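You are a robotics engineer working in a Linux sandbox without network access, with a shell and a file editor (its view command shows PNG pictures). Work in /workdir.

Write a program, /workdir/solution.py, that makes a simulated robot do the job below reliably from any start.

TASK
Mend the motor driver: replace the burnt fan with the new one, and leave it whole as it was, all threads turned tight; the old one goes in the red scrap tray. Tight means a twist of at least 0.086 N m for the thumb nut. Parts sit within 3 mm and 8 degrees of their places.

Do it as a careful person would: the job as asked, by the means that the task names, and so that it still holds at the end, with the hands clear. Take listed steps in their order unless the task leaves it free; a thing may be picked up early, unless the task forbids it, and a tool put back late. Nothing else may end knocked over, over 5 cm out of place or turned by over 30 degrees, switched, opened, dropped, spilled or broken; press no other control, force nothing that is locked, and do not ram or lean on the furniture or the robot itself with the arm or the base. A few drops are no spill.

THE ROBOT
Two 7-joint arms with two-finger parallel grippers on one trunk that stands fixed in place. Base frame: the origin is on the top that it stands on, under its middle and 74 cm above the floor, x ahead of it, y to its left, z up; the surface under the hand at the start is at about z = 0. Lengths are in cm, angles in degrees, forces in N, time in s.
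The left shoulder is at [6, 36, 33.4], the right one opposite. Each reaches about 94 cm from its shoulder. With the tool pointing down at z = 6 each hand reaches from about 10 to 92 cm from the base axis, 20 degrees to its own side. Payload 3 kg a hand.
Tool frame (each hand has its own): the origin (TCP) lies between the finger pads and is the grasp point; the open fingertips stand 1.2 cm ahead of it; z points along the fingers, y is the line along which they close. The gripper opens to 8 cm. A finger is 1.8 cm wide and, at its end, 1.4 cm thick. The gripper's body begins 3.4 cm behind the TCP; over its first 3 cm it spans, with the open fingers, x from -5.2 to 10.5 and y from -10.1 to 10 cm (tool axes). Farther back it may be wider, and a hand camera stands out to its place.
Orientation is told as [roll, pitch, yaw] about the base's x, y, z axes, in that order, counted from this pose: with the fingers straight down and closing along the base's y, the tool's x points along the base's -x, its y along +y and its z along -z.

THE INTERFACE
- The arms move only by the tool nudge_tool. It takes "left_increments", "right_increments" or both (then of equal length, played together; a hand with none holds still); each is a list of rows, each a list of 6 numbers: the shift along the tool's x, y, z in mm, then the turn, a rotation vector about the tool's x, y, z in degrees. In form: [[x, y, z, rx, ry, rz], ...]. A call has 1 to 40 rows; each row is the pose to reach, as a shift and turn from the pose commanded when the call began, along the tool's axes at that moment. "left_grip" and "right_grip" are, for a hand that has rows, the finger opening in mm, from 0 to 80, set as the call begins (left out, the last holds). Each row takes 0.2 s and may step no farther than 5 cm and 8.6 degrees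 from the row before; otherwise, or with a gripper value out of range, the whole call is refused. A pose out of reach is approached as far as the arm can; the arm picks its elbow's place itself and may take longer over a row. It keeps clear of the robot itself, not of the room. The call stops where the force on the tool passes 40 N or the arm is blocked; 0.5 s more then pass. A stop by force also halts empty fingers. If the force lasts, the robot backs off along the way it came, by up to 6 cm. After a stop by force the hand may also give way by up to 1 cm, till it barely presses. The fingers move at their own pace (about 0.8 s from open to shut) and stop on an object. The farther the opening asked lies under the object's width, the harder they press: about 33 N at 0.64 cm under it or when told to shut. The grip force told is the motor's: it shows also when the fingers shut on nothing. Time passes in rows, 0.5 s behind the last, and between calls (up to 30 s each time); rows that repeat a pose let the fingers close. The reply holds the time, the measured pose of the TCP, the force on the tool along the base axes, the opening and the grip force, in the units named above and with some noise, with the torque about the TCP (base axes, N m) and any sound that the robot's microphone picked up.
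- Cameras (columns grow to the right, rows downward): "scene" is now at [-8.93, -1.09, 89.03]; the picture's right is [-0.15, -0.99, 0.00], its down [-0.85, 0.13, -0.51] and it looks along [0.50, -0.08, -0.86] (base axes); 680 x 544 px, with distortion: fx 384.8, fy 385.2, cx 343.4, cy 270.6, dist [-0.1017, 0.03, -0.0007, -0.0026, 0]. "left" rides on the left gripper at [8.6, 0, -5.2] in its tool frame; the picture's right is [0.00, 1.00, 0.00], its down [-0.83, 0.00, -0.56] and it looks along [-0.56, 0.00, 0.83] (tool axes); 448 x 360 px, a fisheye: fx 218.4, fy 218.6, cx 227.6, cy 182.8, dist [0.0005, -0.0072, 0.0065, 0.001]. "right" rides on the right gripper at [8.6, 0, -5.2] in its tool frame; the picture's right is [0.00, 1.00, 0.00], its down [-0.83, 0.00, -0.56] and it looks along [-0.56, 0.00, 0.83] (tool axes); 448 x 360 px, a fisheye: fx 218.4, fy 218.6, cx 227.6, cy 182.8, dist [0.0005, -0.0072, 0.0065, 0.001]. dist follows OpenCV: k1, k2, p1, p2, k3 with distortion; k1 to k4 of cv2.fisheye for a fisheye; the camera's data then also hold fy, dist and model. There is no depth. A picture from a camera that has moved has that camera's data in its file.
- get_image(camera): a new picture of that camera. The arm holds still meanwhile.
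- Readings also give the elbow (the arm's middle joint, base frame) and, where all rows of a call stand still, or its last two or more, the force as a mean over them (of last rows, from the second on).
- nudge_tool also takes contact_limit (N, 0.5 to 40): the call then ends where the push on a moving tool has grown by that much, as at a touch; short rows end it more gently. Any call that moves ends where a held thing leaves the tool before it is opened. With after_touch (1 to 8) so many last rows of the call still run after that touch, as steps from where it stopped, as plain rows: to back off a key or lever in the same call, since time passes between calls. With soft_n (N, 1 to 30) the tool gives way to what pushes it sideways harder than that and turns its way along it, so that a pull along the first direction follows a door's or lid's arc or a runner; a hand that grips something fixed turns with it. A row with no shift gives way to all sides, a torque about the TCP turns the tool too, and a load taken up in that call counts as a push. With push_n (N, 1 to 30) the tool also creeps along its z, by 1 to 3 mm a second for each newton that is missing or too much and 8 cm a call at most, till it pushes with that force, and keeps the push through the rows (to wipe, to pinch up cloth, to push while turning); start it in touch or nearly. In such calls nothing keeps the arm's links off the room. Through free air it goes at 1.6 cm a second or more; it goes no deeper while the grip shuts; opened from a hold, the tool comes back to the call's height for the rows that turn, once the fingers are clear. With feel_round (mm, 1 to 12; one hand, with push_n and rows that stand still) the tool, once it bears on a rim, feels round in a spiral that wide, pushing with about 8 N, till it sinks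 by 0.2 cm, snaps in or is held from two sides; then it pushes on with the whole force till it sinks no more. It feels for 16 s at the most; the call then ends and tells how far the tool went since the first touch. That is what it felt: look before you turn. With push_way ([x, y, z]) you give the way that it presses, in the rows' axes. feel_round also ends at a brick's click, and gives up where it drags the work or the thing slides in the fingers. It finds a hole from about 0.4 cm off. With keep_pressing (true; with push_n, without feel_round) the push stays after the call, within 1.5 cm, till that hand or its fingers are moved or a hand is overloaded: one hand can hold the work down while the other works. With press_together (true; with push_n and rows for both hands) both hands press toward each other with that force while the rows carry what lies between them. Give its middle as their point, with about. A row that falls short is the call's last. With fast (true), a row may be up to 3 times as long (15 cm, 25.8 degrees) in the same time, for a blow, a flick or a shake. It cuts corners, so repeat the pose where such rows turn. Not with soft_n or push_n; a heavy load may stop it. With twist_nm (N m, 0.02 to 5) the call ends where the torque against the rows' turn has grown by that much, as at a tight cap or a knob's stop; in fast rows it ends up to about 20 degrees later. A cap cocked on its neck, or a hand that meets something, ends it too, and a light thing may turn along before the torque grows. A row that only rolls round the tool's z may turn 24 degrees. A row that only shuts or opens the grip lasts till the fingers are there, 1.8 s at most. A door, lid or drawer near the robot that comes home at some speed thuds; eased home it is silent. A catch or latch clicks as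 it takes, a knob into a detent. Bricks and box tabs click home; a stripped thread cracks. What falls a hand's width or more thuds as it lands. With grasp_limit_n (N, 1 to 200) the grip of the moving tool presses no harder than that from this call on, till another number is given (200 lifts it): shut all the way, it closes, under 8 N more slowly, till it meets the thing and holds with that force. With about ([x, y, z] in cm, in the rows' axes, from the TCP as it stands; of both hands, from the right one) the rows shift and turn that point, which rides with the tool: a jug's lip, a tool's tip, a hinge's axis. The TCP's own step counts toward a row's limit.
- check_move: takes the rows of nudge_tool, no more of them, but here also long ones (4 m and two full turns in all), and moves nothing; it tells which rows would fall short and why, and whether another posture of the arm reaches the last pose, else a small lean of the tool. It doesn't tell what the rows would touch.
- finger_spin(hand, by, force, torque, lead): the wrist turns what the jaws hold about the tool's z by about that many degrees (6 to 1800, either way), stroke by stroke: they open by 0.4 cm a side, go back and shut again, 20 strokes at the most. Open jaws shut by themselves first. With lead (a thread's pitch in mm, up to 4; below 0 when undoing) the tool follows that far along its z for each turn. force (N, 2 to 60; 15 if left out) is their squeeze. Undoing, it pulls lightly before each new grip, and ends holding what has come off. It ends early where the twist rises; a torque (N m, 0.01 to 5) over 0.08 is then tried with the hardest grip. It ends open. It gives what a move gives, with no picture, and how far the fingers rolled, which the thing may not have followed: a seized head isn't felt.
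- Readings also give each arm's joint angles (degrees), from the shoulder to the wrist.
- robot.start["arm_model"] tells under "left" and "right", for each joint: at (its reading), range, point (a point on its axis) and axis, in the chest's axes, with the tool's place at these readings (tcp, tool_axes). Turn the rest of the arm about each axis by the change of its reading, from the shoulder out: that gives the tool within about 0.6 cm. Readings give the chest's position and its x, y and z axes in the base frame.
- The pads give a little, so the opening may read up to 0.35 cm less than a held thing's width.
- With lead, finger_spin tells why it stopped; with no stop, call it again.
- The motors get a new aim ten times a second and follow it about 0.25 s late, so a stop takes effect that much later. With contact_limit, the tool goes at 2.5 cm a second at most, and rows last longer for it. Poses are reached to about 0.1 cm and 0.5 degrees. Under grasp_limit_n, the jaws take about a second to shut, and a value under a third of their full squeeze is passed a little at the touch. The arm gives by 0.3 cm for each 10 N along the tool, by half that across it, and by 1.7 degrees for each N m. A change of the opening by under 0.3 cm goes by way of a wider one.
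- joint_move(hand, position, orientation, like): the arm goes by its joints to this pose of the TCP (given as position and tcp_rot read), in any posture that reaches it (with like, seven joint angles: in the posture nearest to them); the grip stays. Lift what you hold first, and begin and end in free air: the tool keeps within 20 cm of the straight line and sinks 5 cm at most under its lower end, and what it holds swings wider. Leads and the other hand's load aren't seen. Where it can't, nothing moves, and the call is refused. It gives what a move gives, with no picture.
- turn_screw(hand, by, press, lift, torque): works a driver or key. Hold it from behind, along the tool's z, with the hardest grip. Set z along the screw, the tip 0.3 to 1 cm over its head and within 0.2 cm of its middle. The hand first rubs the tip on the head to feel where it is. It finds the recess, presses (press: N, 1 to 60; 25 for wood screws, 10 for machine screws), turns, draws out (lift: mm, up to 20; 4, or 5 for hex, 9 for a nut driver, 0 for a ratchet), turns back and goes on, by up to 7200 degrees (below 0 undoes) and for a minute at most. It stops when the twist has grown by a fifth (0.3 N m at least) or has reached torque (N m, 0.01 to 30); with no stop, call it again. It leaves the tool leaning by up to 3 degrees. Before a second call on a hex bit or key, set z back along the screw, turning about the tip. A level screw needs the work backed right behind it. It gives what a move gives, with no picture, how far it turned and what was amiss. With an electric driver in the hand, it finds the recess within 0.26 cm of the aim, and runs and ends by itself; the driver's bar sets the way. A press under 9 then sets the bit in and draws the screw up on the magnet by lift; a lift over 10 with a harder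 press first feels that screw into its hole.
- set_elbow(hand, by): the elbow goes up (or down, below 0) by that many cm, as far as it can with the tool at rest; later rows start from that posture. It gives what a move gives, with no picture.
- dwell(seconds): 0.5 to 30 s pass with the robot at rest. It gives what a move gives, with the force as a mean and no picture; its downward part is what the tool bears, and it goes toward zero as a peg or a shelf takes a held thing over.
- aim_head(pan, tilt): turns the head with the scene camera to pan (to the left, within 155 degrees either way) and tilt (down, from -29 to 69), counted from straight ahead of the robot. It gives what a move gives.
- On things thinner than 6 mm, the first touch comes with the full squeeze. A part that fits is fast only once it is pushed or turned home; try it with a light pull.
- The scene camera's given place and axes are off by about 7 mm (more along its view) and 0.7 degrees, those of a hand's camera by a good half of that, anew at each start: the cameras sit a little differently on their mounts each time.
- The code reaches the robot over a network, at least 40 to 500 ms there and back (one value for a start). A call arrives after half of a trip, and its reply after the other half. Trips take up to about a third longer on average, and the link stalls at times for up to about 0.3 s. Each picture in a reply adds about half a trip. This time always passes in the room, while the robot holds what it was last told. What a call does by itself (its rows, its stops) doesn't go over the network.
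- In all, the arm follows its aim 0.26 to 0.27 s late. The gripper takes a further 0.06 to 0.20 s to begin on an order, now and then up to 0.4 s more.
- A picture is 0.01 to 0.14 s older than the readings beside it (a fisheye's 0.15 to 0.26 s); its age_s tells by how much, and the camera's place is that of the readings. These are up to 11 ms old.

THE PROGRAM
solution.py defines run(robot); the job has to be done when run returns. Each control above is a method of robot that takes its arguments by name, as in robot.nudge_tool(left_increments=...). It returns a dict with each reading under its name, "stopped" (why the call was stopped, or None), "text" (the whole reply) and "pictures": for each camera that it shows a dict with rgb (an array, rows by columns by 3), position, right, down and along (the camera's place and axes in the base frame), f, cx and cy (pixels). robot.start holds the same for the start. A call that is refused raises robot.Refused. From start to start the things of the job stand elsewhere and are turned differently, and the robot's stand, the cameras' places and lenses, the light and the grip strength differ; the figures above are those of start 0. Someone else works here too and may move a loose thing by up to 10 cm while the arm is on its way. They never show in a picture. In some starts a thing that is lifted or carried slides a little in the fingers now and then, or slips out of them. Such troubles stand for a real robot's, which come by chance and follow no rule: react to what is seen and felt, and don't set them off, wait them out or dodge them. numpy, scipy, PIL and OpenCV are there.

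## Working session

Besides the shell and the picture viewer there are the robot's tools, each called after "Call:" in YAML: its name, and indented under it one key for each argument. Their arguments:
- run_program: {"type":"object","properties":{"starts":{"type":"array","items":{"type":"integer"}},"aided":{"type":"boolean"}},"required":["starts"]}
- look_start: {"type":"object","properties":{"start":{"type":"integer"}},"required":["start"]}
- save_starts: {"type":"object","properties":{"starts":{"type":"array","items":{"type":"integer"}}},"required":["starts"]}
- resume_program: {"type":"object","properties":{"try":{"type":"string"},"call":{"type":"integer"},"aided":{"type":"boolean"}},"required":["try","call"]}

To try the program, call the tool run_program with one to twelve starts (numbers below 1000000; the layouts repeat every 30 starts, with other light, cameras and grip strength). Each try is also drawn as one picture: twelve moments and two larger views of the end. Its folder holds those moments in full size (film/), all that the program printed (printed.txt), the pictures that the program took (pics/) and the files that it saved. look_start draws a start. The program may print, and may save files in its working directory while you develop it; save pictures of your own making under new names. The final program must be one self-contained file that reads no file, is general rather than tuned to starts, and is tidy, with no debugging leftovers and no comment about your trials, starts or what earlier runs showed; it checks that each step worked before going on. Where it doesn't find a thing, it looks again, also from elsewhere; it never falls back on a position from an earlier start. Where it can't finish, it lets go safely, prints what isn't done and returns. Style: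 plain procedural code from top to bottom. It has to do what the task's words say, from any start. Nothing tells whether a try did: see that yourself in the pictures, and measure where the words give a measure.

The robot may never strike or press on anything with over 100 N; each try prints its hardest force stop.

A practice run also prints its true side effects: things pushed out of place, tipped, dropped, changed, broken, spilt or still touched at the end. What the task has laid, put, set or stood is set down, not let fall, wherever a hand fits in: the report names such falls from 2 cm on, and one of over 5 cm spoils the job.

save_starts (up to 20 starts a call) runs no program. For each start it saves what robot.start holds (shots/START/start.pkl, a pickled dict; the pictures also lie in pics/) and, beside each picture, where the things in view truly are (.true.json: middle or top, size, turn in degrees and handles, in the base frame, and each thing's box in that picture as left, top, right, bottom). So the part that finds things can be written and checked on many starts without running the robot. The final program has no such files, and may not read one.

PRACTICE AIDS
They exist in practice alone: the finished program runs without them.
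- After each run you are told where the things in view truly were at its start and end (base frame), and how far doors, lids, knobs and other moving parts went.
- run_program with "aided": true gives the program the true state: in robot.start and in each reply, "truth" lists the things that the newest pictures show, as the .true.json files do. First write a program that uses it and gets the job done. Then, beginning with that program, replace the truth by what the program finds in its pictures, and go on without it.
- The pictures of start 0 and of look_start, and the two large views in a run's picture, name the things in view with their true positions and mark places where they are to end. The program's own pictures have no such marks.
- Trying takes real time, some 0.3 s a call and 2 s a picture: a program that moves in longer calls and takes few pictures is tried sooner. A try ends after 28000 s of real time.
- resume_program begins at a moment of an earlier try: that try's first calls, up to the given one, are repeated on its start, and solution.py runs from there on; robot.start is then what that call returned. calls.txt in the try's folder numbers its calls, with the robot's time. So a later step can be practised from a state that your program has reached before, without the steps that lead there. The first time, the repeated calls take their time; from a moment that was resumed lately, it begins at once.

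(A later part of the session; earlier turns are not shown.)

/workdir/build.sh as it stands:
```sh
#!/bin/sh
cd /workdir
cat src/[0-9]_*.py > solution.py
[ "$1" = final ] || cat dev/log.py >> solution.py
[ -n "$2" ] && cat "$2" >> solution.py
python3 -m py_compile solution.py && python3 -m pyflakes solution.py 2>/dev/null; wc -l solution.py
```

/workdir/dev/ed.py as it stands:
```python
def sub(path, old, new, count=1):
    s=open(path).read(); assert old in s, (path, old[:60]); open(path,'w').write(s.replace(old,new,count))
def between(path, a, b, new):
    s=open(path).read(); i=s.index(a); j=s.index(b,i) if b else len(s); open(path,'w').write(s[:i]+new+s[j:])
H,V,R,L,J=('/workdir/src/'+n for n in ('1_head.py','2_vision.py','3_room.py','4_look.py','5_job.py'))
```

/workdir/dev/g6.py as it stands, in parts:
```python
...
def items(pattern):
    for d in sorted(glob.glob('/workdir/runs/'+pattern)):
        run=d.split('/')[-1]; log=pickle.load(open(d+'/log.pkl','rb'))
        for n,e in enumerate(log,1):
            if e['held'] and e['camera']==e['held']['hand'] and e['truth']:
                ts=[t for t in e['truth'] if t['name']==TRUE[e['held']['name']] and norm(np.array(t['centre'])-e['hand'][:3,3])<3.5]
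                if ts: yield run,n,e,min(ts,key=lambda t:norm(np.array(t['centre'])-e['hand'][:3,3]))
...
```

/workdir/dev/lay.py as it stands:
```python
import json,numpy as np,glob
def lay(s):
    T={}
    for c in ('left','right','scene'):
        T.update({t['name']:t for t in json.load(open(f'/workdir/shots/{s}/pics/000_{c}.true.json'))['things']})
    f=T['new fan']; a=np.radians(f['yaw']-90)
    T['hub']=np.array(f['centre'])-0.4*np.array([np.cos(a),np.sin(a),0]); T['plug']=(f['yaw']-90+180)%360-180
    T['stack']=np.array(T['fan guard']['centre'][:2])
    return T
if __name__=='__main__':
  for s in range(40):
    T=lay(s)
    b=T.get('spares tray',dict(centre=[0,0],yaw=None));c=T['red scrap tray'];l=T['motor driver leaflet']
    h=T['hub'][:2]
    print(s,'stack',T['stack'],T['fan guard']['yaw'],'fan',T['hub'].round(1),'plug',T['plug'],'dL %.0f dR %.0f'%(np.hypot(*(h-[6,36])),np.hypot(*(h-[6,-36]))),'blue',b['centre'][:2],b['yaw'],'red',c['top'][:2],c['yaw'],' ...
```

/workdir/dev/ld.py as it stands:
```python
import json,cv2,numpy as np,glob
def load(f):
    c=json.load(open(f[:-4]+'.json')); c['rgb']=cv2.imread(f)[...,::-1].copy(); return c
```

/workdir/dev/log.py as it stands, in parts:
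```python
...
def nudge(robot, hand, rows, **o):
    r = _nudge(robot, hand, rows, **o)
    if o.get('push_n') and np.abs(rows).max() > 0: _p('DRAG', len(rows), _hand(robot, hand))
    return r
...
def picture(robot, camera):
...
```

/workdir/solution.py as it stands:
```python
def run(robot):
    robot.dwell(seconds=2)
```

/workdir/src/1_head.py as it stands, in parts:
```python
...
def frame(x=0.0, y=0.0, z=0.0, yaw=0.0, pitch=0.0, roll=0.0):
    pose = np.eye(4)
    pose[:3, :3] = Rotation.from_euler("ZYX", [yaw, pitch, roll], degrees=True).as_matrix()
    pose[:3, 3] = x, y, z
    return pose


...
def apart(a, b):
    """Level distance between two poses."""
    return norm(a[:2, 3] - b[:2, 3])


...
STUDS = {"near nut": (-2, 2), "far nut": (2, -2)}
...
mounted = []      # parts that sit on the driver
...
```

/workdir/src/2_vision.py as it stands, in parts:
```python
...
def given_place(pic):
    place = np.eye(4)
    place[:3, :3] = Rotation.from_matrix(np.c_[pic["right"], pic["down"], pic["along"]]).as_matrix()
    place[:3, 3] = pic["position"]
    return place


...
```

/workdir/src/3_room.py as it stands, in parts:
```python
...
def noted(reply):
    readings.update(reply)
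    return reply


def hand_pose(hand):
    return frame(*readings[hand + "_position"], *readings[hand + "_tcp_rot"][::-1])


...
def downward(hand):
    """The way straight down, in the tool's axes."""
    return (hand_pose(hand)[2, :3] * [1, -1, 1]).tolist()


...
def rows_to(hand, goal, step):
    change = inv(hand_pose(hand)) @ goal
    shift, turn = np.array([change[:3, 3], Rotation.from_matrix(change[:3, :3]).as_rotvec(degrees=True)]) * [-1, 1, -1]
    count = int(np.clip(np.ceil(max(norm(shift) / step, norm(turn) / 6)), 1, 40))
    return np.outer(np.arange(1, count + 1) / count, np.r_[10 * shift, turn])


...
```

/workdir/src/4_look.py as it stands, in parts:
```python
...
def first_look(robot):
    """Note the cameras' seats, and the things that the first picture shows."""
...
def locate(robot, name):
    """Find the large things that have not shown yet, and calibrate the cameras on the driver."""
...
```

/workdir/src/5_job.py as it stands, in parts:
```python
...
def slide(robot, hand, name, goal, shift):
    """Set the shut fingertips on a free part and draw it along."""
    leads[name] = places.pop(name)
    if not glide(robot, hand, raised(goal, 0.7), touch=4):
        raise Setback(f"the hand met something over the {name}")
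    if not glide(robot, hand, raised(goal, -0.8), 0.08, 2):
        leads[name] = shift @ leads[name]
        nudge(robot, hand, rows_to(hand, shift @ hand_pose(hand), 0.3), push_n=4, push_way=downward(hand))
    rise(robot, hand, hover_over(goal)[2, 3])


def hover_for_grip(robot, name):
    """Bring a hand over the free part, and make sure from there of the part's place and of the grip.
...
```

```bash
cd /workdir; awk '$2>605 && $2<614' runs/033_start234/calls.txt; cat > dev/mkres.py <<'EOF'
"""mkres.py RUN TIME 'code' -> dev/x_tmp.py : restores the state noted at the last picture before TIME"""
import sys, pickle, numpy as np
run, t, code = sys.argv[1], float(sys.argv[2]), sys.argv[3]
log = pickle.load(open(f'/workdir/runs/{run}/log.pkl', 'rb'))
e = [x for x in log if x['time'] <= t][-1]
left = [x for x in log if x['time'] <= t and x['camera'] == 'left'][-1]
out = ['', '', '_ARM = %r' % e['readings']['arm_model'],
 '_PLACES = %r' % {k: v.tolist() for k, v in e['places'].items()},
 '_CAM = %r' % (np.linalg.inv(left['hand']) @ left['place']).tolist(),
 'def _run(robot):',
 "    noted(robot.start); readings.setdefault('arm_model', _ARM); noted(robot.dwell(seconds=0.5))",
 "    cameras['right'] = inv(hand_pose('right')) @ given_place(robot.get_image(camera='right')['pictures']['right'])",
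 "    cameras['left'] = np.array(_CAM); cameras['scene'] = frame(); calibrated['left'] = None",
 "    places.update({k: np.array(v) for k, v in _PLACES.items()}); mounted[:] = %r" % e['mounted']]
out += ['    ' + l for l in code.split('\n')]
open('/workdir/dev/x_tmp.py', 'w').write('\n'.join(out) + '\n')
print(e['time'], list(e['places']), e['mounted'], e['held'].get('name'))
EOF
python3 dev/mkres.py 033_start234 614 "leads['burnt fan'] = frame(30.8, -19.3, 11); fallen.add('burnt fan')
carried_out(robot, take_off, 'burnt fan')"; ./build.sh dev dev/x_tmp.py
```

```text
207 606.3 s nudge_tool
208 609.0 s joint_move
209 610.7 s nudge_tool
210 612.0 s joint_move
211 613.2 s dwell
212 613.5 s get_image
613.2 ['driver', 'leaflet', 'scrap tray', 'spares tray', 'new fan', 'near nut', 'far nut', 'guard', 'filter'] [] None
1823 solution.py
```

Call:
resume_program:
  try: "033_start234"
  call: 209
  aided: true

```text
start 234: the program ran to its end; ended at 780 s after 68 calls; force stops 0; side effects: none; picture: runs/037_start234/film.png
truly, at the start (base frame, cm): new fan middle [13.4, 17.4, 1.0], turned -89.0 degrees; dust filter middle [27.1, 6.3, 7.4], turned -90.0 degrees; fan guard middle [27.1, 6.3, 8.3], turned -90.0 degrees; thumb nut middle [25.1, 8.3, 9.5], turned -90.0 degrees; thumb nut middle [29.1, 4.3, 9.5], turned -90.0 degrees; burnt fan middle [26.7, 6.3, 6.0], turned -90.0 degrees; red scrap tray top [30.1, -21.8, 0.4], turned -87.0 degrees; motor driver leaflet middle [53.8, 11.1, 13.3], turned -82.0 degrees; scrap tray middle [30.1, -21.8, 1.5], turned -87.0 degrees; spares tray middle [24.4, 31.0, 0.7], turned -85.0 degrees
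truly, at the end (base frame, cm): new fan middle [13.4, 17.4, 1.0], turned -89.0 degrees; dust filter middle [16.0, 6.0, 0.5], turned -90.0 degrees; fan guard middle [28.0, -4.1, 0.5], turned 1.0 degrees; thumb nut middle [36.1, 14.1, 0.7], turned 90.0 degrees; thumb nut middle [36.0, 0.0, 0.7], turned 86.0 degrees; burnt fan middle [29.4, -21.8, 1.4], turned -87.0 degrees; red scrap tray top [30.1, -21.8, 0.4], turned -87.0 degrees; burnt fan rotor middle [29.8, -21.8, 1.4], turned to 0.0 degrees (shut 0.0, open 360.0); scrap tray middle [30.1, -21.8, 1.5], turned -87.0 degrees; motor driver middle [26.1, 8.9, 4.8], turned -90.0 degrees; motor driver leaflet middle [53.8, 11.1, 13.3], turned -82.0 degrees; new fan rotor middle [13.8, 17.4, 1.0], turned to -0.0 degrees (shut 0.0, open 360.0)
truly, parts that move: new fan rotor turns from 0 (shut) to 360 (open) degrees: -0 at the start, -0 to -0 on the way, -0 at the end; burnt fan rotor turns from 0 (shut) to 360 (open) degrees: 0 at the start, 0 to 0 on the way, 0 at the end
```

```bash
cd /workdir; python3 - <<'EOF'
exec(open('/workdir/dev/ed.py').read())
sub(J, '''        nudge(robot, hand, rows_to(hand, shift @ hand_pose(hand), 0.3), push_n=4, push_way=downward(hand))
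''', '''        rows = rows_to(hand, shift @ hand_pose(hand), 0.3)
        nudge(robot, hand, rows, push_n=4, push_way=downward(hand), contact_limit=12)
''')
EOF
cat > dev/x_tmp.py <<'EOF'


def _run(robot):
    noted(robot.start)
    mounted[:] = ["burnt fan", "filter", "guard", *STUDS]
    first_look(robot)
    locate(robot, 'driver')
    global best_grip, free_shifts
    bg, fs = best_grip, free_shifts
    best_grip = lambda n, r: None
    free_shifts = lambda name: [s for s in fs(name) if apart(s, frame()) > 4.5]
    sl = slide
    class Done(BaseException): pass
    def once(*a):
        sl(*a); raise Done
    globals()['slide'] = once
    try: hover_for_grip(robot, 'new fan')
    except Done: pass
    picture(robot, 'left')
EOF
./build.sh dev dev/x_tmp.py
```

```text
1831 solution.py
```

Call:
run_program:
  starts: [303]
  aided: true

```text
start 303: the program ran to its end; ended at 130 s after 49 calls; force stops 0; side effects: none; picture: runs/038_start303/film.png
truly, at the start (base frame, cm): new fan middle [39.1, 7.0, 1.0], turned -23.0 degrees; dust filter middle [27.1, 6.3, 7.4], turned -90.0 degrees; fan guard middle [27.1, 6.3, 8.3], turned -90.0 degrees; thumb nut middle [25.1, 8.3, 9.5], turned -90.0 degrees; thumb nut middle [29.1, 4.3, 9.5], turned -90.0 degrees; burnt fan middle [26.7, 6.3, 6.0], turned -90.0 degrees; red scrap tray top [25.3, -13.2, 0.4], turned -122.0 degrees; motor driver leaflet middle [55.9, 4.2, 13.3], turned -91.0 degrees; new fan rotor middle [39.2, 7.4, 1.0], turned to 0.0 degrees (shut 0.0, open 360.0); spares tray middle [23.9, 27.6, 0.7], turned -65.0 degrees; motor driver middle [26.0, 8.8, 4.8], turned -90.0 degrees
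truly, at the end (base frame, cm): new fan middle [37.0, 17.7, 1.0], turned -24.0 degrees; dust filter middle [27.1, 6.3, 7.4], turned -90.0 degrees; fan guard middle [27.1, 6.3, 8.3], turned -90.0 degrees; thumb nut middle [25.1, 8.3, 9.5], turned -90.0 degrees; thumb nut middle [29.1, 4.3, 9.5], turned -90.0 degrees; burnt fan middle [26.7, 6.3, 6.0], turned -90.0 degrees; red scrap tray top [25.3, -13.2, 0.4], turned -122.0 degrees; new fan rotor middle [37.1, 18.0, 1.0], turned to 1.2 degrees (shut 0.0, open 360.0); motor driver middle [26.0, 8.8, 4.8], turned -90.0 degrees; spares tray middle [23.9, 27.6, 0.7], turned -65.0 degrees; motor driver leaflet middle [55.9, 4.2, 13.3], turned -91.0 degrees; scrap tray middle [25.3, -13.2, 1.5], turned -122.0 degrees
truly, parts that move: new fan rotor turns from 0 (shut) to 360 (open) degrees: 0 at the start, 0 to 1.2 on the way, 1.2 at the end
```

```bash
cd /workdir; grep -n "DRAG\|> slide\|Refused\|Error" runs/038_start303/printed.txt | cut -c1-250; ./build.sh final; python3 dev/lint.py solution.py -s | grep -v "shadows name"; awk 'length>120' solution.py; cat src/2_vision.py
```

```text
60:   104  > slide left new fan [39.86,6.99,3.31,-30.0,-7.5,0.0] [-3.11,11.59,0.0,0.0,0.0,0.0]
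63:   124   DRAG 40 at [36.79,18.55,3.3,-29.7,-7.8,0.1] j3 -8 gap 0.00 F[0.5, -1.4, 3.7] T-0.03 
1727 solution.py
unused []
unused local name in leave
long lines []
# ---------------------------------------------------------------- finding shapes in pictures

def given_place(pic):
    place = np.eye(4)
    place[:3, :3] = Rotation.from_matrix(np.c_[pic["right"], pic["down"], pic["along"]]).as_matrix()
    place[:3, 3] = pic["position"]
    return place


def prepared(pic, place):
    """The picture with the camera's pose, and with its colours relative to the table's grey."""
    rgb = pic["rgb"].astype(np.float32)
    high, low = rgb.max(2), rgb.min(2)
    image = rgb / np.median(rgb[(high > 45) & (low > 0.65 * high)], axis=0)
    if pic["model"] == "fisheye":
        rows, columns = np.indices(high.shape)
        image[np.hypot(columns - pic["cx"], rows - pic["cy"]) > 0.48 * high.shape[1]] = np.nan
    return dict(pic, image=image, place=place)


def pixels(pic, points):
    """Pixel positions of points that are given in the camera's frame."""
    x, y, z = np.moveaxis(points, -1, 0)
    k = pic["dist"]
    if pic["model"] == "fisheye":
        r = np.hypot(x, y) + 1e-9
        a = np.arctan2(r, z)
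        s = a * (1 + a**2 * (k[0] + a**2 * (k[1] + a**2 * (k[2] + a**2 * k[3])))) / r
        u, v = x * s, y * s
    else:
        a, b = x / np.maximum(z, 1.0), y / np.maximum(z, 1.0)
        r = a * a + b * b
        s = 1 + r * (k[0] + r * (k[1] + r * k[4]))
        u = a * s + 2 * k[2] * a * b + k[3] * (r + 2 * a * a)
        v = b * s + 2 * k[3] * a * b + k[2] * (r + 2 * b * b)
    return np.stack([pic["f"] * u + pic["cx"], pic["fy"] * v + pic["cy"]], -1)


def colours_at(pic, uv):
    return cv2.remap(pic["image"], uv.astype(np.float32), None, cv2.INTER_LINEAR, borderValue=(np.nan,) * 3)


def colours(pic, points, pose=np.eye(4)):
    """Colours at a two-dimensional array of points that are given in the frame of pose."""
    return colours_at(pic, pixels(pic, apply(inv(pic["place"]) @ pose, points)))


def outline(shape, eye):
    """The shape's points as they are seen from eye, which is given in the shape's frame."""
    normal, depth, inset, up = shape[:, 3:6], shape[:, 9:10], shape[:, 10:], np.array([0, 0, 1])
    wall_shows = ((eye[..., None, :] - shape[:, :3]) * (normal * depth - up * inset)).sum(-1, keepdims=True) > 0
    return shape[:, :3] - wall_shows * (up * depth + normal * inset)


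def scores(pic, shape, poses, gap):
    """How well the shape's edges show at each pose, up to 1."""
    turns, spots = poses[:, :3, :3], poses[:, None, :3, 3]
    points = outline(shape, ((pic["place"][:3, 3] - spots) @ turns)[:, 0])
    inner, outer = (colours(pic, (points + side * shape[:, 3:6]) @ turns.transpose(0, 2, 1) + spots)
                    for side in (-gap, gap))
    return np.nan_to_num(((inner - outer) * shape[:, 6:9]).sum(2)).clip(-0.5, 1).mean(1)


def pixel_size(pic, point):
    return norm(point - pic["place"][:3, 3]) / pic["f"]


def score(pic, shape, pose):
    return scores(pic, shape, pose[None], 1.6 * pixel_size(pic, pose[:3, 3]))[0]


def best_pose(pic, shape, spots, turns, gap):
    """The best of all poses that join one of the spots with one of the turns."""
    sparse = shape[np.linspace(0, len(shape) - 1, 23).astype(int)]
    kept = []
    for turn, start in itertools.product(turns, range(0, len(spots), 8000)):
        poses = np.tile(turn, (len(spots[start:start + 8000]), 1, 1))
        poses[:, :3, 3] += spots[start:start + 8000]
        kept.append(poses[np.argsort(-scores(pic, sparse, poses, gap))[:40]])
    kept = np.concatenate(kept)
    return kept[scores(pic, shape, kept, gap).argmax()]


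def edges_near(pic, shape, seen, reach):
    """Edges within reach pixels of the shape's points; seen is the shape's pose in the camera's frame."""
    points = outline(shape, inv(seen)[:3, 3])
    uv = pixels(pic, apply(seen, points))
    along = pixels(pic, apply(seen, points + 0.01 * np.cross([0, 0, 1], shape[:, 3:6]))) - uv
    out = np.c_[-along[:, 1], along[:, 0]] / norm(along, axis=1)[:, None]
    out *= np.sign(((pixels(pic, apply(seen, points + 0.01 * shape[:, 3:6])) - uv) * out).sum(1))[:, None]
    offsets = steps(reach + 1, 0.5)
    profile = (colours_at(pic, uv[:, None] + out[:, None] * offsets[:, None]) * shape[:, None, 6:9]).sum(2)
    fall = np.nan_to_num(profile[:, :-3] - profile[:, 3:])
    peak = (fall * (1 - 0.3 * np.abs(offsets[:-3] + 0.75) / reach)).argmax(1).clip(1, fall.shape[1] - 2)
    before, top, after = (fall[np.arange(len(shape)), peak + i] for i in (-1, 0, 1))
    bend = np.minimum(before - 2 * top + after, -1e-6)
    good = (top > 0.2) & (np.abs(before - after) < -2 * bend)
    uv = uv + out * (offsets[peak] + 0.75 + 0.25 * (before - after) / bend)[:, None]
    return points[good], uv[good], out[good], np.minimum(top[good] / 0.7, 1)


def solved(pics, edges, seen_at, x, spread, tolerance):
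    """Robust least squares for the parameters x, which are expected to lie within spread of zero."""
    def misses(x):
        return np.concatenate([((uv - pixels(pic, apply(seen_at(x, pic), points))) * out).sum(1)
                               for pic, (points, uv, out, _) in zip(pics, edges)])

    strength = np.concatenate([strengths for *_, strengths in edges])
    prior = np.diag(1 / np.maximum(spread, 1e-4) ** 2)
    for _ in range(4):
        miss = misses(x)
        slope = np.array([(misses(x + change) - miss) / 1e-3 for change in 1e-3 * np.eye(len(x))])
        weighted = slope * strength**2 / (1 + (miss / tolerance) ** 2)
        x = x - np.linalg.solve(weighted @ slope.T + prior, weighted @ miss + prior @ x)
    return x


FLAT = (1, 1, 0, 10, 0, 0)


def fitted(pic, shape, pose, spread=FLAT, passes=(5, 3, 2, 1.5)):
    """Refine a pose by the shape's edges; spread is the freedom in x, y, z, yaw, pitch and roll."""
    def seen_at(x, pic):
        return inv(pic["place"]) @ pose @ frame(*x)

    x = np.zeros(6)
    for reach in passes:
        x = solved([pic], [edges_near(pic, shape, seen_at(x, pic), reach)], seen_at, x, spread, reach / 3.5)
    return pose @ frame(*x)


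def found(pic, shape, spots, yaws, step):
    """Search for an upright shape; gives its pose and its score."""
    size = pixel_size(pic, spots.mean(0))
    pose = best_pose(pic, shape, spots, [frame(yaw=yaw) for yaw in yaws], max(step, 1.6 * size))
    pose = fitted(pic, shape, pose, passes=(float(np.clip(round(1.5 * step / size), 2, 6)), 2, 1.5))
    return pose, score(pic, shape, pose)


def around(pose, half, step):
    return lattice(steps(half, step), steps(half, step), [0]) + pose[:3, 3]


def solid_scores(pic, solid, poses, gap):
    """How well the solid's edges show at each pose, up to 1."""
    turns, spots = poses[:, :3, :3], poses[:, None, :3, 3]
    rays = (pic["place"][:3, 3] - spots) @ turns - solid[:, :3]
    side = 1.0 * ((rays * solid[:, 9:12]).sum(2) > 0) - ((rays * solid[:, 12:]).sum(2) > 0)
    out = np.cross(solid[:, 6:9], rays)
    out *= (gap * side / norm(out, axis=2))[..., None]
    inner, outer = (colours(pic, points @ turns.transpose(0, 2, 1) + spots)
                    for points in (solid[:, :3] - out, solid[:, :3] + out))
    fits = np.tanh(np.nan_to_num(((inner - outer) * solid[:, 3:6]).sum(2))).clip(-0.5)
    return fits.sum(1) / np.abs(side).sum(1)


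def with_plug(pics, name, pose):
    """The fan's pose, turned in quarter turns so that its plug points along -x."""
    plug = lattice([-3.15, -2.95], [-0.4, 0, 0.4], [1.0, 1.4])
    patches = np.array([plug, plug + [0, 1.7, 0], plug - [0, 1.7, 0]])

    def contrast(pic, option):
        ray = np.linspace(plug.mean(0), apply(inv(option), pic["place"][:3, 3]), 200)
        if distances(ray, blocks_of(name, frame())[:1]).min() < 0:
            return 0.05
        tones = np.nan_to_num(colours(pic, patches, option) @ (LIGHT if name == "new fan" else TAN)).mean(1)
        return tones[0] - tones[1:].max()

    return max((pose @ frame(yaw=yaw) for yaw in (0, 90, 180, 270)),
               key=lambda option: sum(contrast(pic, option) for pic in pics) + min(0, apply(option, plug)[:, 2].mean()))


def shows_boss(pics, centre):
    """Whether the upper side of a level nut is stepped, as it is when the nut lies upside down."""
    rings = np.array([circle(0, 0, 0.7, radius, 24, LIGHT)[:, :3] for radius in np.arange(0.4, 0.81, 0.05)])
    reds = [np.nan_to_num(colours(pic, rings + centre)[..., 0], nan=1) for pic in pics]
    return np.median([np.abs(red[2:] - red[:-2]).mean() / red.mean() for red in reds]) > 0.038


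def label_light(pics, pose):
    """How light the middle of a fan's top is; between a label and a bare hub if no picture shows it."""
    eyes = [apply(inv(pose @ frame(z=2)), pic["place"][:3, 3]) for pic in pics]
    hub = circle(0, 0, 2, 0.7, 16, LIGHT)[None, :, :3]
    lights = [np.median(np.nan_to_num(colours(pic, hub, pose)) @ LIGHT)
              for pic, eye in zip(pics, eyes) if eye[2] > 0.25 * norm(eye)]
    return max(lights, default=0.65)


def lid_print(pic, driver):
    """The lettering on the driver's lid, seen from straight above at 20 pixels per cm."""
    xs, ys = np.arange(-5.5, 3.9, 0.05), np.arange(3.3, 9.75, 0.05)
    red = np.nan_to_num(colours(pic, lattice(xs, ys, [LID]).reshape(len(xs), len(ys), 3), driver)[..., 0])
    return red - cv2.GaussianBlur(red, (0, 0), 10)


def aligned_by_lid(pic, driver):
    """Refine the driver's pose by laying its lettering on the reference view; None if they don't match."""
    try:
        likeness, warp = cv2.findTransformECC(calibrated["left"], lid_print(pic, driver),
                                              np.eye(2, 3, dtype=np.float32), cv2.MOTION_EUCLIDEAN)
    except cv2.error:
        return None
    if likeness < 0.75:
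        return None
    shift = frame(0.05 * warp[1, 2], 0.05 * warp[0, 2], 0, np.degrees(np.arctan2(warp[0, 1], warp[0, 0])))
    return driver @ frame(-5.5, 3.3) @ shift @ frame(5.5, -3.3)
```

Call:
run_program:
  starts: [400,401,402,403,404,405,406,407,408,409,410,411]

```text
start 400: the program ran to its end; ended at 1417 s after 587 calls; force stops 1, the hardest at 40 N; side effects: none; picture: runs/039_start400/film.png
truly, at the start (base frame, cm): new fan middle [25.2, 25.5, 1.4], turned -79.0 degrees; dust filter middle [27.1, -3.7, 7.4], turned -90.0 degrees; fan guard middle [27.1, -3.7, 8.3], turned -90.0 degrees; thumb nut middle [25.1, -1.7, 9.5], turned -90.0 degrees; thumb nut middle [29.1, -5.7, 9.5], turned -90.0 degrees; burnt fan middle [26.7, -3.7, 6.0], turned -90.0 degrees; red scrap tray top [25.1, -22.1, 0.4], turned -81.0 degrees; motor driver leaflet middle [49.5, -2.1, 13.3], turned -89.0 degrees; scrap tray middle [25.1, -22.1, 1.5], turned -81.0 degrees; new fan rotor middle [25.6, 25.6, 1.4], turned to -0.0 degrees (shut 0.0, open 360.0)
truly, at the end (base frame, cm): new fan middle [26.8, -3.7, 6.0], turned -90.0 degrees; dust filter middle [27.2, -3.7, 7.4], turned -90.0 degrees; fan guard middle [27.2, -3.7, 8.3], turned -90.0 degrees; thumb nut middle [25.1, -1.6, 9.5], turned 57.0 degrees; thumb nut middle [29.1, -5.6, 9.5], turned 122.0 degrees; burnt fan middle [24.6, -22.1, 1.4], turned -81.0 degrees; red scrap tray top [25.1, -22.1, 0.4], turned -81.0 degrees
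truly, parts that move: new fan rotor turns from 0 (shut) to 360 (open) degrees: -0 at the start, -31.3 to 0.1 on the way, -31.2 at the end; burnt fan rotor turns from 0 (shut) to 360 (open) degrees: 0.1 at the start, 0.1 to 0.1 on the way, 0.1 at the end
Setback: the far nut has been moved.
The driver is mended.

start 401: the program ran to its end; ended at 1701 s after 633 calls; force stops 0; side effects: none; picture: runs/039_start401/film.png
truly, at the start (base frame, cm): new fan middle [9.3, 20.4, 1.0], turned 49.0 degrees; dust filter middle [27.1, -3.7, 7.4], turned -90.0 degrees; fan guard middle [27.1, -3.7, 8.3], turned -90.0 degrees; thumb nut middle [25.1, -1.7, 9.5], turned -90.0 degrees; thumb nut middle [29.1, -5.7, 9.5], turned -90.0 degrees; burnt fan middle [26.7, -3.7, 6.0], turned -90.0 degrees; red scrap tray top [23.5, -22.0, 0.4], turned -62.0 degrees; motor driver leaflet middle [49.9, 5.5, 13.3], turned -73.0 degrees
truly, at the end (base frame, cm): new fan middle [26.8, -3.6, 6.0], turned -90.0 degrees; dust filter middle [27.2, -3.6, 7.4], turned -90.0 degrees; fan guard middle [27.2, -3.6, 8.3], turned -90.0 degrees; thumb nut middle [25.1, -1.6, 9.5], turned 72.0 degrees; thumb nut middle [29.1, -5.6, 9.5], turned -55.0 degrees; burnt fan middle [23.0, -22.1, 1.4], turned -92.0 degrees; red scrap tray top [23.5, -22.0, 0.4], turned -62.0 degrees
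truly, parts that move: new fan rotor turns from 0 (shut) to 360 (open) degrees: -0 at the start, -21.9 to 0.1 on the way, -21.9 at the end; burnt fan rotor turns from 0 (shut) to 360 (open) degrees: 0 at the start, 0 to 0 on the way, 0 at the end
Setback: the far nut has slipped out of the fingers.
The driver is mended.

start 402: the program ran to its end; ended at 1184 s after 476 calls; force stops 0; side effects: none; picture: runs/039_start402/film.png
truly, at the start (base frame, cm): new fan middle [30.7, 24.0, 1.0], turned 9.0 degrees; dust filter middle [22.1, 6.3, 7.4], turned -90.0 degrees; fan guard middle [22.1, 6.3, 8.3], turned -90.0 degrees; thumb nut middle [20.1, 8.3, 9.5], turned -90.0 degrees; thumb nut middle [24.1, 4.3, 9.5], turned -90.0 degrees; burnt fan middle [21.7, 6.3, 6.0], turned -90.0 degrees; red scrap tray top [21.9, -23.0, 0.4], turned -57.0 degrees; motor driver leaflet middle [48.9, 9.6, 13.3], turned -100.0 degrees; new fan rotor middle [30.6, 24.4, 1.0], turned to -0.0 degrees (shut 0.0, open 360.0); spares tray middle [22.8, 33.4, 0.7], turned -104.0 degrees; motor driver middle [21.0, 8.8, 4.8], turned -90.0 degrees
truly, at the end (base frame, cm): new fan middle [21.7, 6.3, 6.0], turned -91.0 degrees; dust filter middle [22.1, 6.3, 7.4], turned -91.0 degrees; fan guard middle [22.1, 6.4, 8.3], turned -91.0 degrees; thumb nut middle [20.1, 8.4, 9.5], turned -130.0 degrees; thumb nut middle [24.0, 4.4, 9.5], turned 44.0 degrees; burnt fan middle [21.5, -23.1, 1.4], turned -87.0 degrees; red scrap tray top [21.9, -23.0, 0.4], turned -57.0 degrees
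truly, parts that move: new fan rotor turns from 0 (shut) to 360 (open) degrees: -0 at the start, -5.3 to 5.5 on the way, 5.3 at the end; burnt fan rotor turns from 0 (shut) to 360 (open) degrees: 0 at the start, 0 to 0 on the way, 0 at the end
The driver is mended.

start 403: the program ran to its end; ended at 1268 s after 474 calls; force stops 0; side effects: none; picture: runs/039_start403/film.png
truly, at the start (base frame, cm): new fan middle [41.5, 35.7, 1.0], turned 72.0 degrees; dust filter middle [32.1, 6.3, 7.4], turned -90.0 degrees; fan guard middle [32.1, 6.3, 8.3], turned -90.0 degrees; thumb nut middle [30.1, 8.3, 9.5], turned -90.0 degrees; thumb nut middle [34.1, 4.3, 9.5], turned -90.0 degrees; burnt fan middle [31.7, 6.3, 6.0], turned -90.0 degrees; red scrap tray top [28.7, -11.9, 0.4], turned -98.0 degrees; new fan rotor middle [41.1, 35.8, 1.0], turned to -0.0 degrees (shut 0.0, open 360.0); motor driver leaflet middle [59.9, 14.4, 13.3], turned -94.0 degrees; spares tray middle [27.3, 28.9, 0.7], turned -93.0 degrees; scrap tray middle [28.7, -11.9, 1.5], turned -98.0 degrees
truly, at the end (base frame, cm): new fan middle [31.6, 6.4, 6.0], turned -91.0 degrees; dust filter middle [32.1, 6.3, 7.4], turned -90.0 degrees; fan guard middle [32.1, 6.4, 8.3], turned -91.0 degrees; thumb nut middle [30.1, 8.4, 9.5], turned 61.0 degrees; thumb nut middle [34.0, 4.4, 9.5], turned 65.0 degrees; burnt fan middle [28.2, -11.8, 1.4], turned -97.0 degrees; red scrap tray top [28.7, -11.9, 0.4], turned -98.0 degrees
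truly, parts that move: new fan rotor turns from 0 (shut) to 360 (open) degrees: -0 at the start, -19.1 to -0 on the way, -19.1 at the end; burnt fan rotor turns from 0 (shut) to 360 (open) degrees: 0 at the start, 0 to 0 on the way, 0 at the end
The driver is mended.

start 404: the program ran to its end; ended at 1289 s after 480 calls; force stops 0; side effects: none; picture: runs/039_start404/film.png
truly, at the start (base frame, cm): new fan middle [20.0, 10.4, 1.0], turned 177.0 degrees; dust filter middle [32.1, 6.3, 7.4], turned -90.0 degrees; fan guard middle [32.1, 6.3, 8.3], turned -90.0 degrees; thumb nut middle [30.1, 8.3, 9.5], turned -90.0 degrees; thumb nut middle [34.1, 4.3, 9.5], turned -90.0 degrees; burnt fan middle [31.7, 6.3, 6.0], turned -90.0 degrees; red scrap tray top [27.6, -18.8, 0.4], turned -101.0 degrees; motor driver leaflet middle [56.4, -3.3, 13.3], turned -95.0 degrees; spares tray middle [35.3, 34.9, 0.7], turned -105.0 degrees
truly, at the end (base frame, cm): new fan middle [31.7, 6.2, 6.0], turned -91.0 degrees; dust filter middle [32.2, 6.2, 7.4], turned -91.0 degrees; fan guard middle [32.2, 6.2, 8.3], turned -91.0 degrees; thumb nut middle [30.2, 8.3, 9.5], turned -27.0 degrees; thumb nut middle [34.1, 4.2, 9.5], turned 56.0 degrees; burnt fan middle [27.0, -18.8, 1.4], turned -101.0 degrees; red scrap tray top [27.6, -18.8, 0.4], turned -101.0 degrees
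truly, parts that move: new fan rotor turns from 0 (shut) to 360 (open) degrees: 0 at the start, -5 to 0.1 on the way, -5 at the end; burnt fan rotor turns from 0 (shut) to 360 (open) degrees: -0 at the start, -0 to -0 on the way, -0 at the end
The driver is mended.

start 405: the program ran to its end; ended at 1279 s after 445 calls; force stops 0; side effects: none; picture: runs/039_start405/film.png
truly, at the start (base frame, cm): new fan middle [41.0, 23.9, 1.0], turned -90.0 degrees; dust filter middle [32.1, 1.3, 7.4], turned -90.0 degrees; fan guard middle [32.1, 1.3, 8.3], turned -90.0 degrees; thumb nut middle [30.1, 3.3, 9.5], turned -90.0 degrees; thumb nut middle [34.1, -0.7, 9.5], turned -90.0 degrees; burnt fan middle [31.7, 1.3, 6.0], turned -90.0 degrees; red scrap tray top [29.4, -20.5, 0.4], turned -102.0 degrees; motor driver leaflet middle [58.9, 3.0, 13.3], turned -82.0 degrees; new fan rotor middle [41.4, 23.9, 1.0], turned to 0.0 degrees (shut 0.0, open 360.0); motor driver middle [31.0, 3.8, 4.8], turned -90.0 degrees; spares tray middle [25.0, 21.6, 0.7], turned -56.0 degrees
truly, at the end (base frame, cm): new fan middle [31.7, 1.3, 6.0], turned -91.0 degrees; dust filter middle [32.1, 1.3, 7.4], turned -91.0 degrees; fan guard middle [32.1, 1.3, 8.3], turned -91.0 degrees; thumb nut middle [30.1, 3.4, 9.5], turned -83.0 degrees; thumb nut middle [34.0, -0.7, 9.5], turned 62.0 degrees; burnt fan middle [28.9, -20.4, 1.4], turned -101.0 degrees; red scrap tray top [29.4, -20.5, 0.4], turned -102.0 degrees
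truly, parts that move: new fan rotor turns from 0 (shut) to 360 (open) degrees: 0 at the start, -2.6 to 0.1 on the way, -2.6 at the end; burnt fan rotor turns from 0 (shut) to 360 (open) degrees: 0 at the start, 0 to 0 on the way, 0 at the end
The driver is mended.

start 406: the program ran to its end; ended at 1415 s after 565 calls; force stops 0; side effects: none; picture: runs/039_start406/film.png
truly, at the start (base frame, cm): new fan middle [38.9, 19.4, 1.0], turned 125.0 degrees; dust filter middle [27.1, 6.3, 7.4], turned -90.0 degrees; fan guard middle [27.1, 6.3, 8.3], turned -90.0 degrees; thumb nut middle [25.1, 8.3, 9.5], turned -90.0 degrees; thumb nut middle [29.1, 4.3, 9.5], turned -90.0 degrees; burnt fan middle [26.7, 6.3, 6.0], turned -90.0 degrees; red scrap tray top [22.0, -18.4, 0.4], turned -76.0 degrees; motor driver leaflet middle [55.5, 6.9, 13.3], turned -90.0 degrees; new fan rotor middle [38.6, 19.2, 1.0], turned to 0.0 degrees (shut 0.0, open 360.0); spares tray middle [30.8, 37.0, 0.7], turned -88.0 degrees; motor driver middle [26.0, 8.8, 4.8], turned -90.0 degrees
truly, at the end (base frame, cm): new fan middle [26.7, 6.4, 6.0], turned -91.0 degrees; dust filter middle [27.1, 6.3, 7.4], turned -90.0 degrees; fan guard middle [27.1, 6.4, 8.3], turned 180.0 degrees; thumb nut middle [25.1, 8.4, 9.5], turned 68.0 degrees; thumb nut middle [29.1, 4.4, 9.5], turned -129.0 degrees; burnt fan middle [21.5, -18.6, 1.4], turned -76.0 degrees; red scrap tray top [22.0, -18.4, 0.4], turned -76.0 degrees
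truly, parts that move: new fan rotor turns from 0 (shut) to 360 (open) degrees: 0 at the start, 0 to 14.5 on the way, 14.3 at the end; burnt fan rotor turns from 0 (shut) to 360 (open) degrees: 0 at the start, 0 to 0 on the way, 0 at the end
Setback: the filter has slipped out of the fingers.
Setback: the filter has slipped out of the fingers.
Setback: the guard has slipped out of the fingers.
The driver is mended.

start 407: the program ran to its end; ended at 1280 s after 527 calls; force stops 0; side effects: none; picture: runs/039_start407/film.png
truly, at the start (base frame, cm): new fan middle [31.0, 17.8, 1.0], turned 82.0 degrees; dust filter middle [32.1, 1.3, 7.4], turned -90.0 degrees; fan guard middle [32.1, 1.3, 8.3], turned -90.0 degrees; thumb nut middle [30.1, 3.3, 9.5], turned -90.0 degrees; thumb nut middle [34.1, -0.7, 9.5], turned -90.0 degrees; burnt fan middle [31.7, 1.3, 6.0], turned -90.0 degrees; red scrap tray top [31.0, -22.6, 0.4], turned -84.0 degrees; motor driver leaflet middle [51.7, -1.0, 13.3], turned -94.0 degrees; scrap tray middle [31.0, -22.6, 1.5], turned -84.0 degrees; spares tray middle [30.7, 31.7, 0.7], turned -95.0 degrees; new fan rotor middle [30.6, 17.9, 1.0], turned to -0.0 degrees (shut 0.0, open 360.0); motor driver middle [31.0, 3.8, 4.8], turned -90.0 degrees
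truly, at the end (base frame, cm): new fan middle [31.7, 1.3, 6.0], turned -90.0 degrees; dust filter middle [32.2, 1.4, 7.4], turned -90.0 degrees; fan guard middle [32.2, 1.3, 8.3], turned 0.0 degrees; thumb nut middle [30.1, 3.4, 9.5], turned 64.0 degrees; thumb nut middle [34.1, -0.6, 9.5], turned 65.0 degrees; burnt fan middle [30.3, -22.6, 1.4], turned -84.0 degrees; red scrap tray top [31.0, -22.6, 0.4], turned -84.0 degrees
truly, parts that move: new fan rotor turns from 0 (shut) to 360 (open) degrees: -0 at the start, -15.1 to -0 on the way, -15 at the end; burnt fan rotor turns from 0 (shut) to 360 (open) degrees: 0.1 at the start, 0.1 to 0.1 on the way, 0.1 at the end
Setback: the guard has been moved.
The driver is mended.

start 408: the program ran to its end; ended at 1419 s after 552 calls; force stops 0; side effects: none; picture: runs/039_start408/film.png
truly, at the start (base frame, cm): new fan middle [34.8, 32.1, 1.0], turned -148.0 degrees; dust filter middle [27.1, -3.7, 7.4], turned -90.0 degrees; fan guard middle [27.1, -3.7, 8.3], turned -90.0 degrees; thumb nut middle [25.1, -1.7, 9.5], turned -90.0 degrees; thumb nut middle [29.1, -5.7, 9.5], turned -90.0 degrees; burnt fan middle [26.7, -3.7, 6.0], turned -90.0 degrees; red scrap tray top [21.8, -29.5, 0.4], turned -81.0 degrees; motor driver leaflet middle [49.4, -14.7, 13.3], turned -77.0 degrees; scrap tray middle [21.8, -29.5, 1.5], turned -81.0 degrees; new fan rotor middle [35.0, 31.7, 1.0], turned to -0.0 degrees (shut 0.0, open 360.0); spares tray middle [27.4, 26.3, 0.7], turned -61.0 degrees
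truly, at the end (base frame, cm): new fan middle [26.8, -3.7, 6.0], turned -90.0 degrees; dust filter middle [27.2, -3.7, 7.4], turned -90.0 degrees; fan guard middle [27.2, -3.7, 8.3], turned -90.0 degrees; thumb nut middle [25.1, -1.6, 9.5], turned 60.0 degrees; thumb nut middle [29.1, -5.6, 9.5], turned -21.0 degrees; burnt fan middle [23.2, -29.1, 1.4], turned 129.0 degrees; red scrap tray top [21.8, -29.5, 0.4], turned -81.0 degrees
truly, parts that move: new fan rotor turns from 0 (shut) to 360 (open) degrees: -0 at the start, -1 to 21.1 on the way, 21 at the end; burnt fan rotor turns from 0 (shut) to 360 (open) degrees: 0.1 at the start, 0.1 to 0.1 on the way, 0.1 at the end
Setback: the far nut has slipped out of the fingers.
The driver is mended.

start 409: the program ran to its end; ended at 1143 s after 450 calls; force stops 0; side effects: none; picture: runs/039_start409/film.png
truly, at the start (base frame, cm): new fan middle [33.2, 23.1, 1.0], turned 160.0 degrees; dust filter middle [32.1, 6.3, 7.4], turned -90.0 degrees; fan guard middle [32.1, 6.3, 8.3], turned -90.0 degrees; thumb nut middle [30.1, 8.3, 9.5], turned -90.0 degrees; thumb nut middle [34.1, 4.3, 9.5], turned -90.0 degrees; burnt fan middle [31.7, 6.3, 6.0], turned -90.0 degrees; red scrap tray top [30.0, -19.8, 0.4], turned -103.0 degrees; motor driver leaflet middle [52.0, -6.0, 13.3], turned -89.0 degrees; spares tray middle [36.0, 34.9, 0.7], turned -86.0 degrees; new fan rotor middle [33.1, 22.7, 1.0], turned to 0.0 degrees (shut 0.0, open 360.0); scrap tray middle [30.0, -19.8, 1.5], turned -103.0 degrees; motor driver middle [31.0, 8.8, 4.8], turned -90.0 degrees
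truly, at the end (base frame, cm): new fan middle [31.8, 6.4, 6.0], turned -90.0 degrees; dust filter middle [32.1, 6.3, 7.4], turned -90.0 degrees; fan guard middle [32.2, 6.4, 8.3], turned -90.0 degrees; thumb nut middle [30.1, 8.4, 9.5], turned 66.0 degrees; thumb nut middle [34.1, 4.4, 9.5], turned 62.0 degrees; burnt fan middle [29.6, -19.6, 1.4], turned -103.0 degrees; red scrap tray top [30.0, -19.8, 0.4], turned -103.0 degrees
truly, parts that move: new fan rotor turns from 0 (shut) to 360 (open) degrees: 0 at the start, -10 to 0 on the way, -10 at the end; burnt fan rotor turns from 0 (shut) to 360 (open) degrees: 0 at the start, 0 to 0 on the way, 0 at the end
The driver is mended.

start 410: the program ran to its end; ended at 1282 s after 555 calls; force stops 0; side effects: none; picture: runs/039_start410/film.png
truly, at the start (base frame, cm): new fan middle [23.3, 20.8, 1.4], turned -72.0 degrees; dust filter middle [27.1, -3.7, 7.4], turned -90.0 degrees; fan guard middle [27.1, -3.7, 8.3], turned -90.0 degrees; thumb nut middle [25.1, -1.7, 9.5], turned -90.0 degrees; thumb nut middle [29.1, -5.7, 9.5], turned -90.0 degrees; burnt fan middle [26.7, -3.7, 6.0], turned -90.0 degrees; red scrap tray top [21.8, -21.7, 0.4], turned -86.0 degrees; motor driver leaflet middle [47.2, -8.9, 13.3], turned -83.0 degrees; scrap tray middle [21.8, -21.7, 1.5], turned -86.0 degrees; new fan rotor middle [23.7, 20.9, 1.4], turned to 0.0 degrees (shut 0.0, open 360.0); spares tray middle [23.8, 18.5, 0.7], turned -61.0 degrees; motor driver middle [26.0, -1.2, 4.8], turned -90.0 degrees
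truly, at the end (base frame, cm): new fan middle [26.6, -3.7, 6.0], turned -91.0 degrees; dust filter middle [27.0, -3.7, 7.4], turned -91.0 degrees; fan guard middle [27.1, -3.7, 8.3], turned -91.0 degrees; thumb nut middle [25.0, -1.6, 9.5], turned 62.0 degrees; thumb nut middle [29.0, -5.6, 9.5], turned -128.0 degrees; burnt fan middle [21.4, -21.6, 1.4], turned -86.0 degrees; red scrap tray top [21.8, -21.7, 0.4], turned -86.0 degrees
truly, parts that move: new fan rotor turns from 0 (shut) to 360 (open) degrees: 0 at the start, -2.8 to 0.1 on the way, -2.8 at the end; burnt fan rotor turns from 0 (shut) to 360 (open) degrees: 0 at the start, 0 to 0 on the way, 0 at the end
Setback: the far nut has been moved.
The driver is mended.

start 411: the program ran to its end; ended at 1358 s after 552 calls; force stops 0; side effects: none; picture: runs/039_start411/film.png
truly, at the start (base frame, cm): new fan middle [23.6, 23.5, 1.4], turned -71.0 degrees; dust filter middle [27.1, -3.7, 7.4], turned -90.0 degrees; fan guard middle [27.1, -3.7, 8.3], turned -90.0 degrees; thumb nut middle [25.1, -1.7, 9.5], turned -90.0 degrees; thumb nut middle [29.1, -5.7, 9.5], turned -90.0 degrees; burnt fan middle [26.7, -3.7, 6.0], turned -90.0 degrees; red scrap tray top [31.0, -25.5, 0.4], turned -88.0 degrees; motor driver leaflet middle [52.1, -9.1, 13.3], turned -84.0 degrees; scrap tray middle [31.0, -25.5, 1.5], turned -88.0 degrees
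truly, at the end (base frame, cm): new fan middle [26.8, -3.7, 6.0], turned -90.0 degrees; dust filter middle [27.1, -3.7, 7.4], turned 0.0 degrees; fan guard middle [27.2, -3.7, 8.3], turned -90.0 degrees; thumb nut middle [25.1, -1.6, 9.5], turned 98.0 degrees; thumb nut middle [29.1, -5.6, 9.5], turned -104.0 degrees; burnt fan middle [30.6, -25.5, 1.4], turned -88.0 degrees; red scrap tray top [31.0, -25.5, 0.4], turned -88.0 degrees
truly, parts that move: new fan rotor turns from 0 (shut) to 360 (open) degrees: -0 at the start, -0.9 to 0.3 on the way, -0.9 at the end; burnt fan rotor turns from 0 (shut) to 360 (open) degrees: 0.1 at the start, 0.1 to 0.1 on the way, 0.1 at the end
Setback: the near nut has slipped out of the fingers.
Setback: the filter has slipped out of the fingers.
Setback: the near nut has slipped out of the fingers.
The driver is mended.
```

```bash
cd /workdir; cp solution.py dev/final_b.py; rm -rf src_039; cp -r src src_039; cat runs/039_start400/printed.txt; awk '{print $4,$5,$6,$7}' runs/039_start400/calls.txt | sort | uniq -c; ls runs/039_start400/pics | wc -l; ls runs/039_start400/pics | head -5; ls runs/039_start400/film; cat dev/h.py
```

```text
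Setback: the far nut has been moved.
The driver is mended.
     16 check_move   
     71 dwell   
     52 finger_spin   
     71 get_image   
    205 joint_move   
    172 nudge_tool   
148
000_left.json
000_left.png
000_right.json
000_right.png
000_scene.json
00_0s.png
01_41s.png
02_81s.png
03_165s.png
04_246s.png
05_308s.png
06_472s.png
07_585s.png
08_808s.png
09_1118s.png
10_1240s.png
11_1417s.png
import sys,glob,json,pickle,time; sys.path.insert(0,'/workdir/dev')
for f in sorted(glob.glob('/workdir/src/[0-9]_*.py')): exec(compile(open(f).read(),f,'exec'))
from ld import load
from lay import lay
np.set_printoptions(suppress=True,linewidth=200)
def vec(T): return np.r_[T[:3,3],Rotation.from_matrix(T[:3,:3]).as_euler('ZYX',degrees=True)]
def draw(pic,shape,pose,sc=3,im=None,edges=True):
    if im is None: im=cv2.resize(pic['rgb'][...,::-1],None,fx=sc,fy=sc,interpolation=cv2.INTER_CUBIC)
    seen=inv(pic['place'])@pose
    for u in pixels(pic,apply(seen,outline(shape,inv(seen)[:3,3]))): cv2.circle(im,tuple(np.round((u+0.5)*sc-0.5).astype(int).tolist()),1,(0,0,255),-1)
    if edges:
        for u in edges_near(pic,shape,seen,1.5)[1]: cv2.circle(im,tuple(np.round((u+0.5)*sc-0.5).astype(int).tolist()),1,(0,255,0),-1)
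    return im
def crop(pic,shape,pose,sc=3,half=200,**k):
    im=draw(pic,shape,pose,sc,**k); u=(pixels(pic,apply(inv(pic['place'])@pose,shape[:,:3])).mean(0)*sc).astype(int)
    im=cv2.copyMakeBorder(im,half,half,half,half,0); u=np.clip(u,0,[im.shape[1]-2*half,im.shape[0]-2*half]); return im[u[1]:u[1]+2*half,u[0]:u[0]+2*half].copy()
def sheet(ims,cols,out='/tmp/a.png'):
    ims=list(ims)
    while len(ims)%cols: ims.append(ims[0]*0)
    cv2.imwrite(out,np.vstack([np.hstack(ims[i:i+cols]) for i in range(0,len(ims),cols)]))

def raw(f):
    p=load(f); return prepared(p,given_place(p))
def shot(run,n):
    """picture n (as numbered in the log) of a run, with the program's state restored"""
    e=pickle.load(open(f'/workdir/runs/{run}/log.pkl','rb'))[n-1]
    f=([f for f in sorted(glob.glob(f'/workdir/runs/{run}/pics/*.png'),key=lambda f:int(f.split('/')[-1].split('_')[0])) if not f.split('/')[-1].startswith('000_')] or [None]*n)[n-1]
    readings.update(pickle.load(open('/workdir/shots/0/start.pkl','rb')))
    places.clear(); places.update(e['places']); held.clear(); held.update(e['held']); mounted[:]=e['mounted']
    readings.update(e.get('readings',{}))
    if e['hand'] is not None: readings[e['camera']+'_position']=e['hand'][:3,3]; readings[e['camera']+'_tcp_rot']=vec(e['hand'])[3:][::-1]
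    return f and dict(prepared(load(f),e['place']),file=f,truth=e['truth'])
def plan_map(sc=9):
    """top view of the obstacles; returns image and a function from x,y to pixel"""
    im=np.full((85*sc,135*sc,3),255,np.uint8); px=lambda x,y:(int((78-y)*sc),int((72-x)*sc))
    for z,c in ((12,(215,215,215)),(0.5,(90,90,90))):
        g=lattice(np.arange(-12,70,0.25),np.arange(-55,75,0.25),[z]); d=distances(g,obstacles())
        for p in g[d<0]: cv2.circle(im,px(*p[:2]),1,c,-1)
    for x in range(0,70,10): cv2.putText(im,str(x),px(x,77),0,0.4,(0,0,0))
    for y in range(-50,80,10): cv2.putText(im,str(y),px(-12,y),0,0.4,(0,0,0))
    return im,px
```

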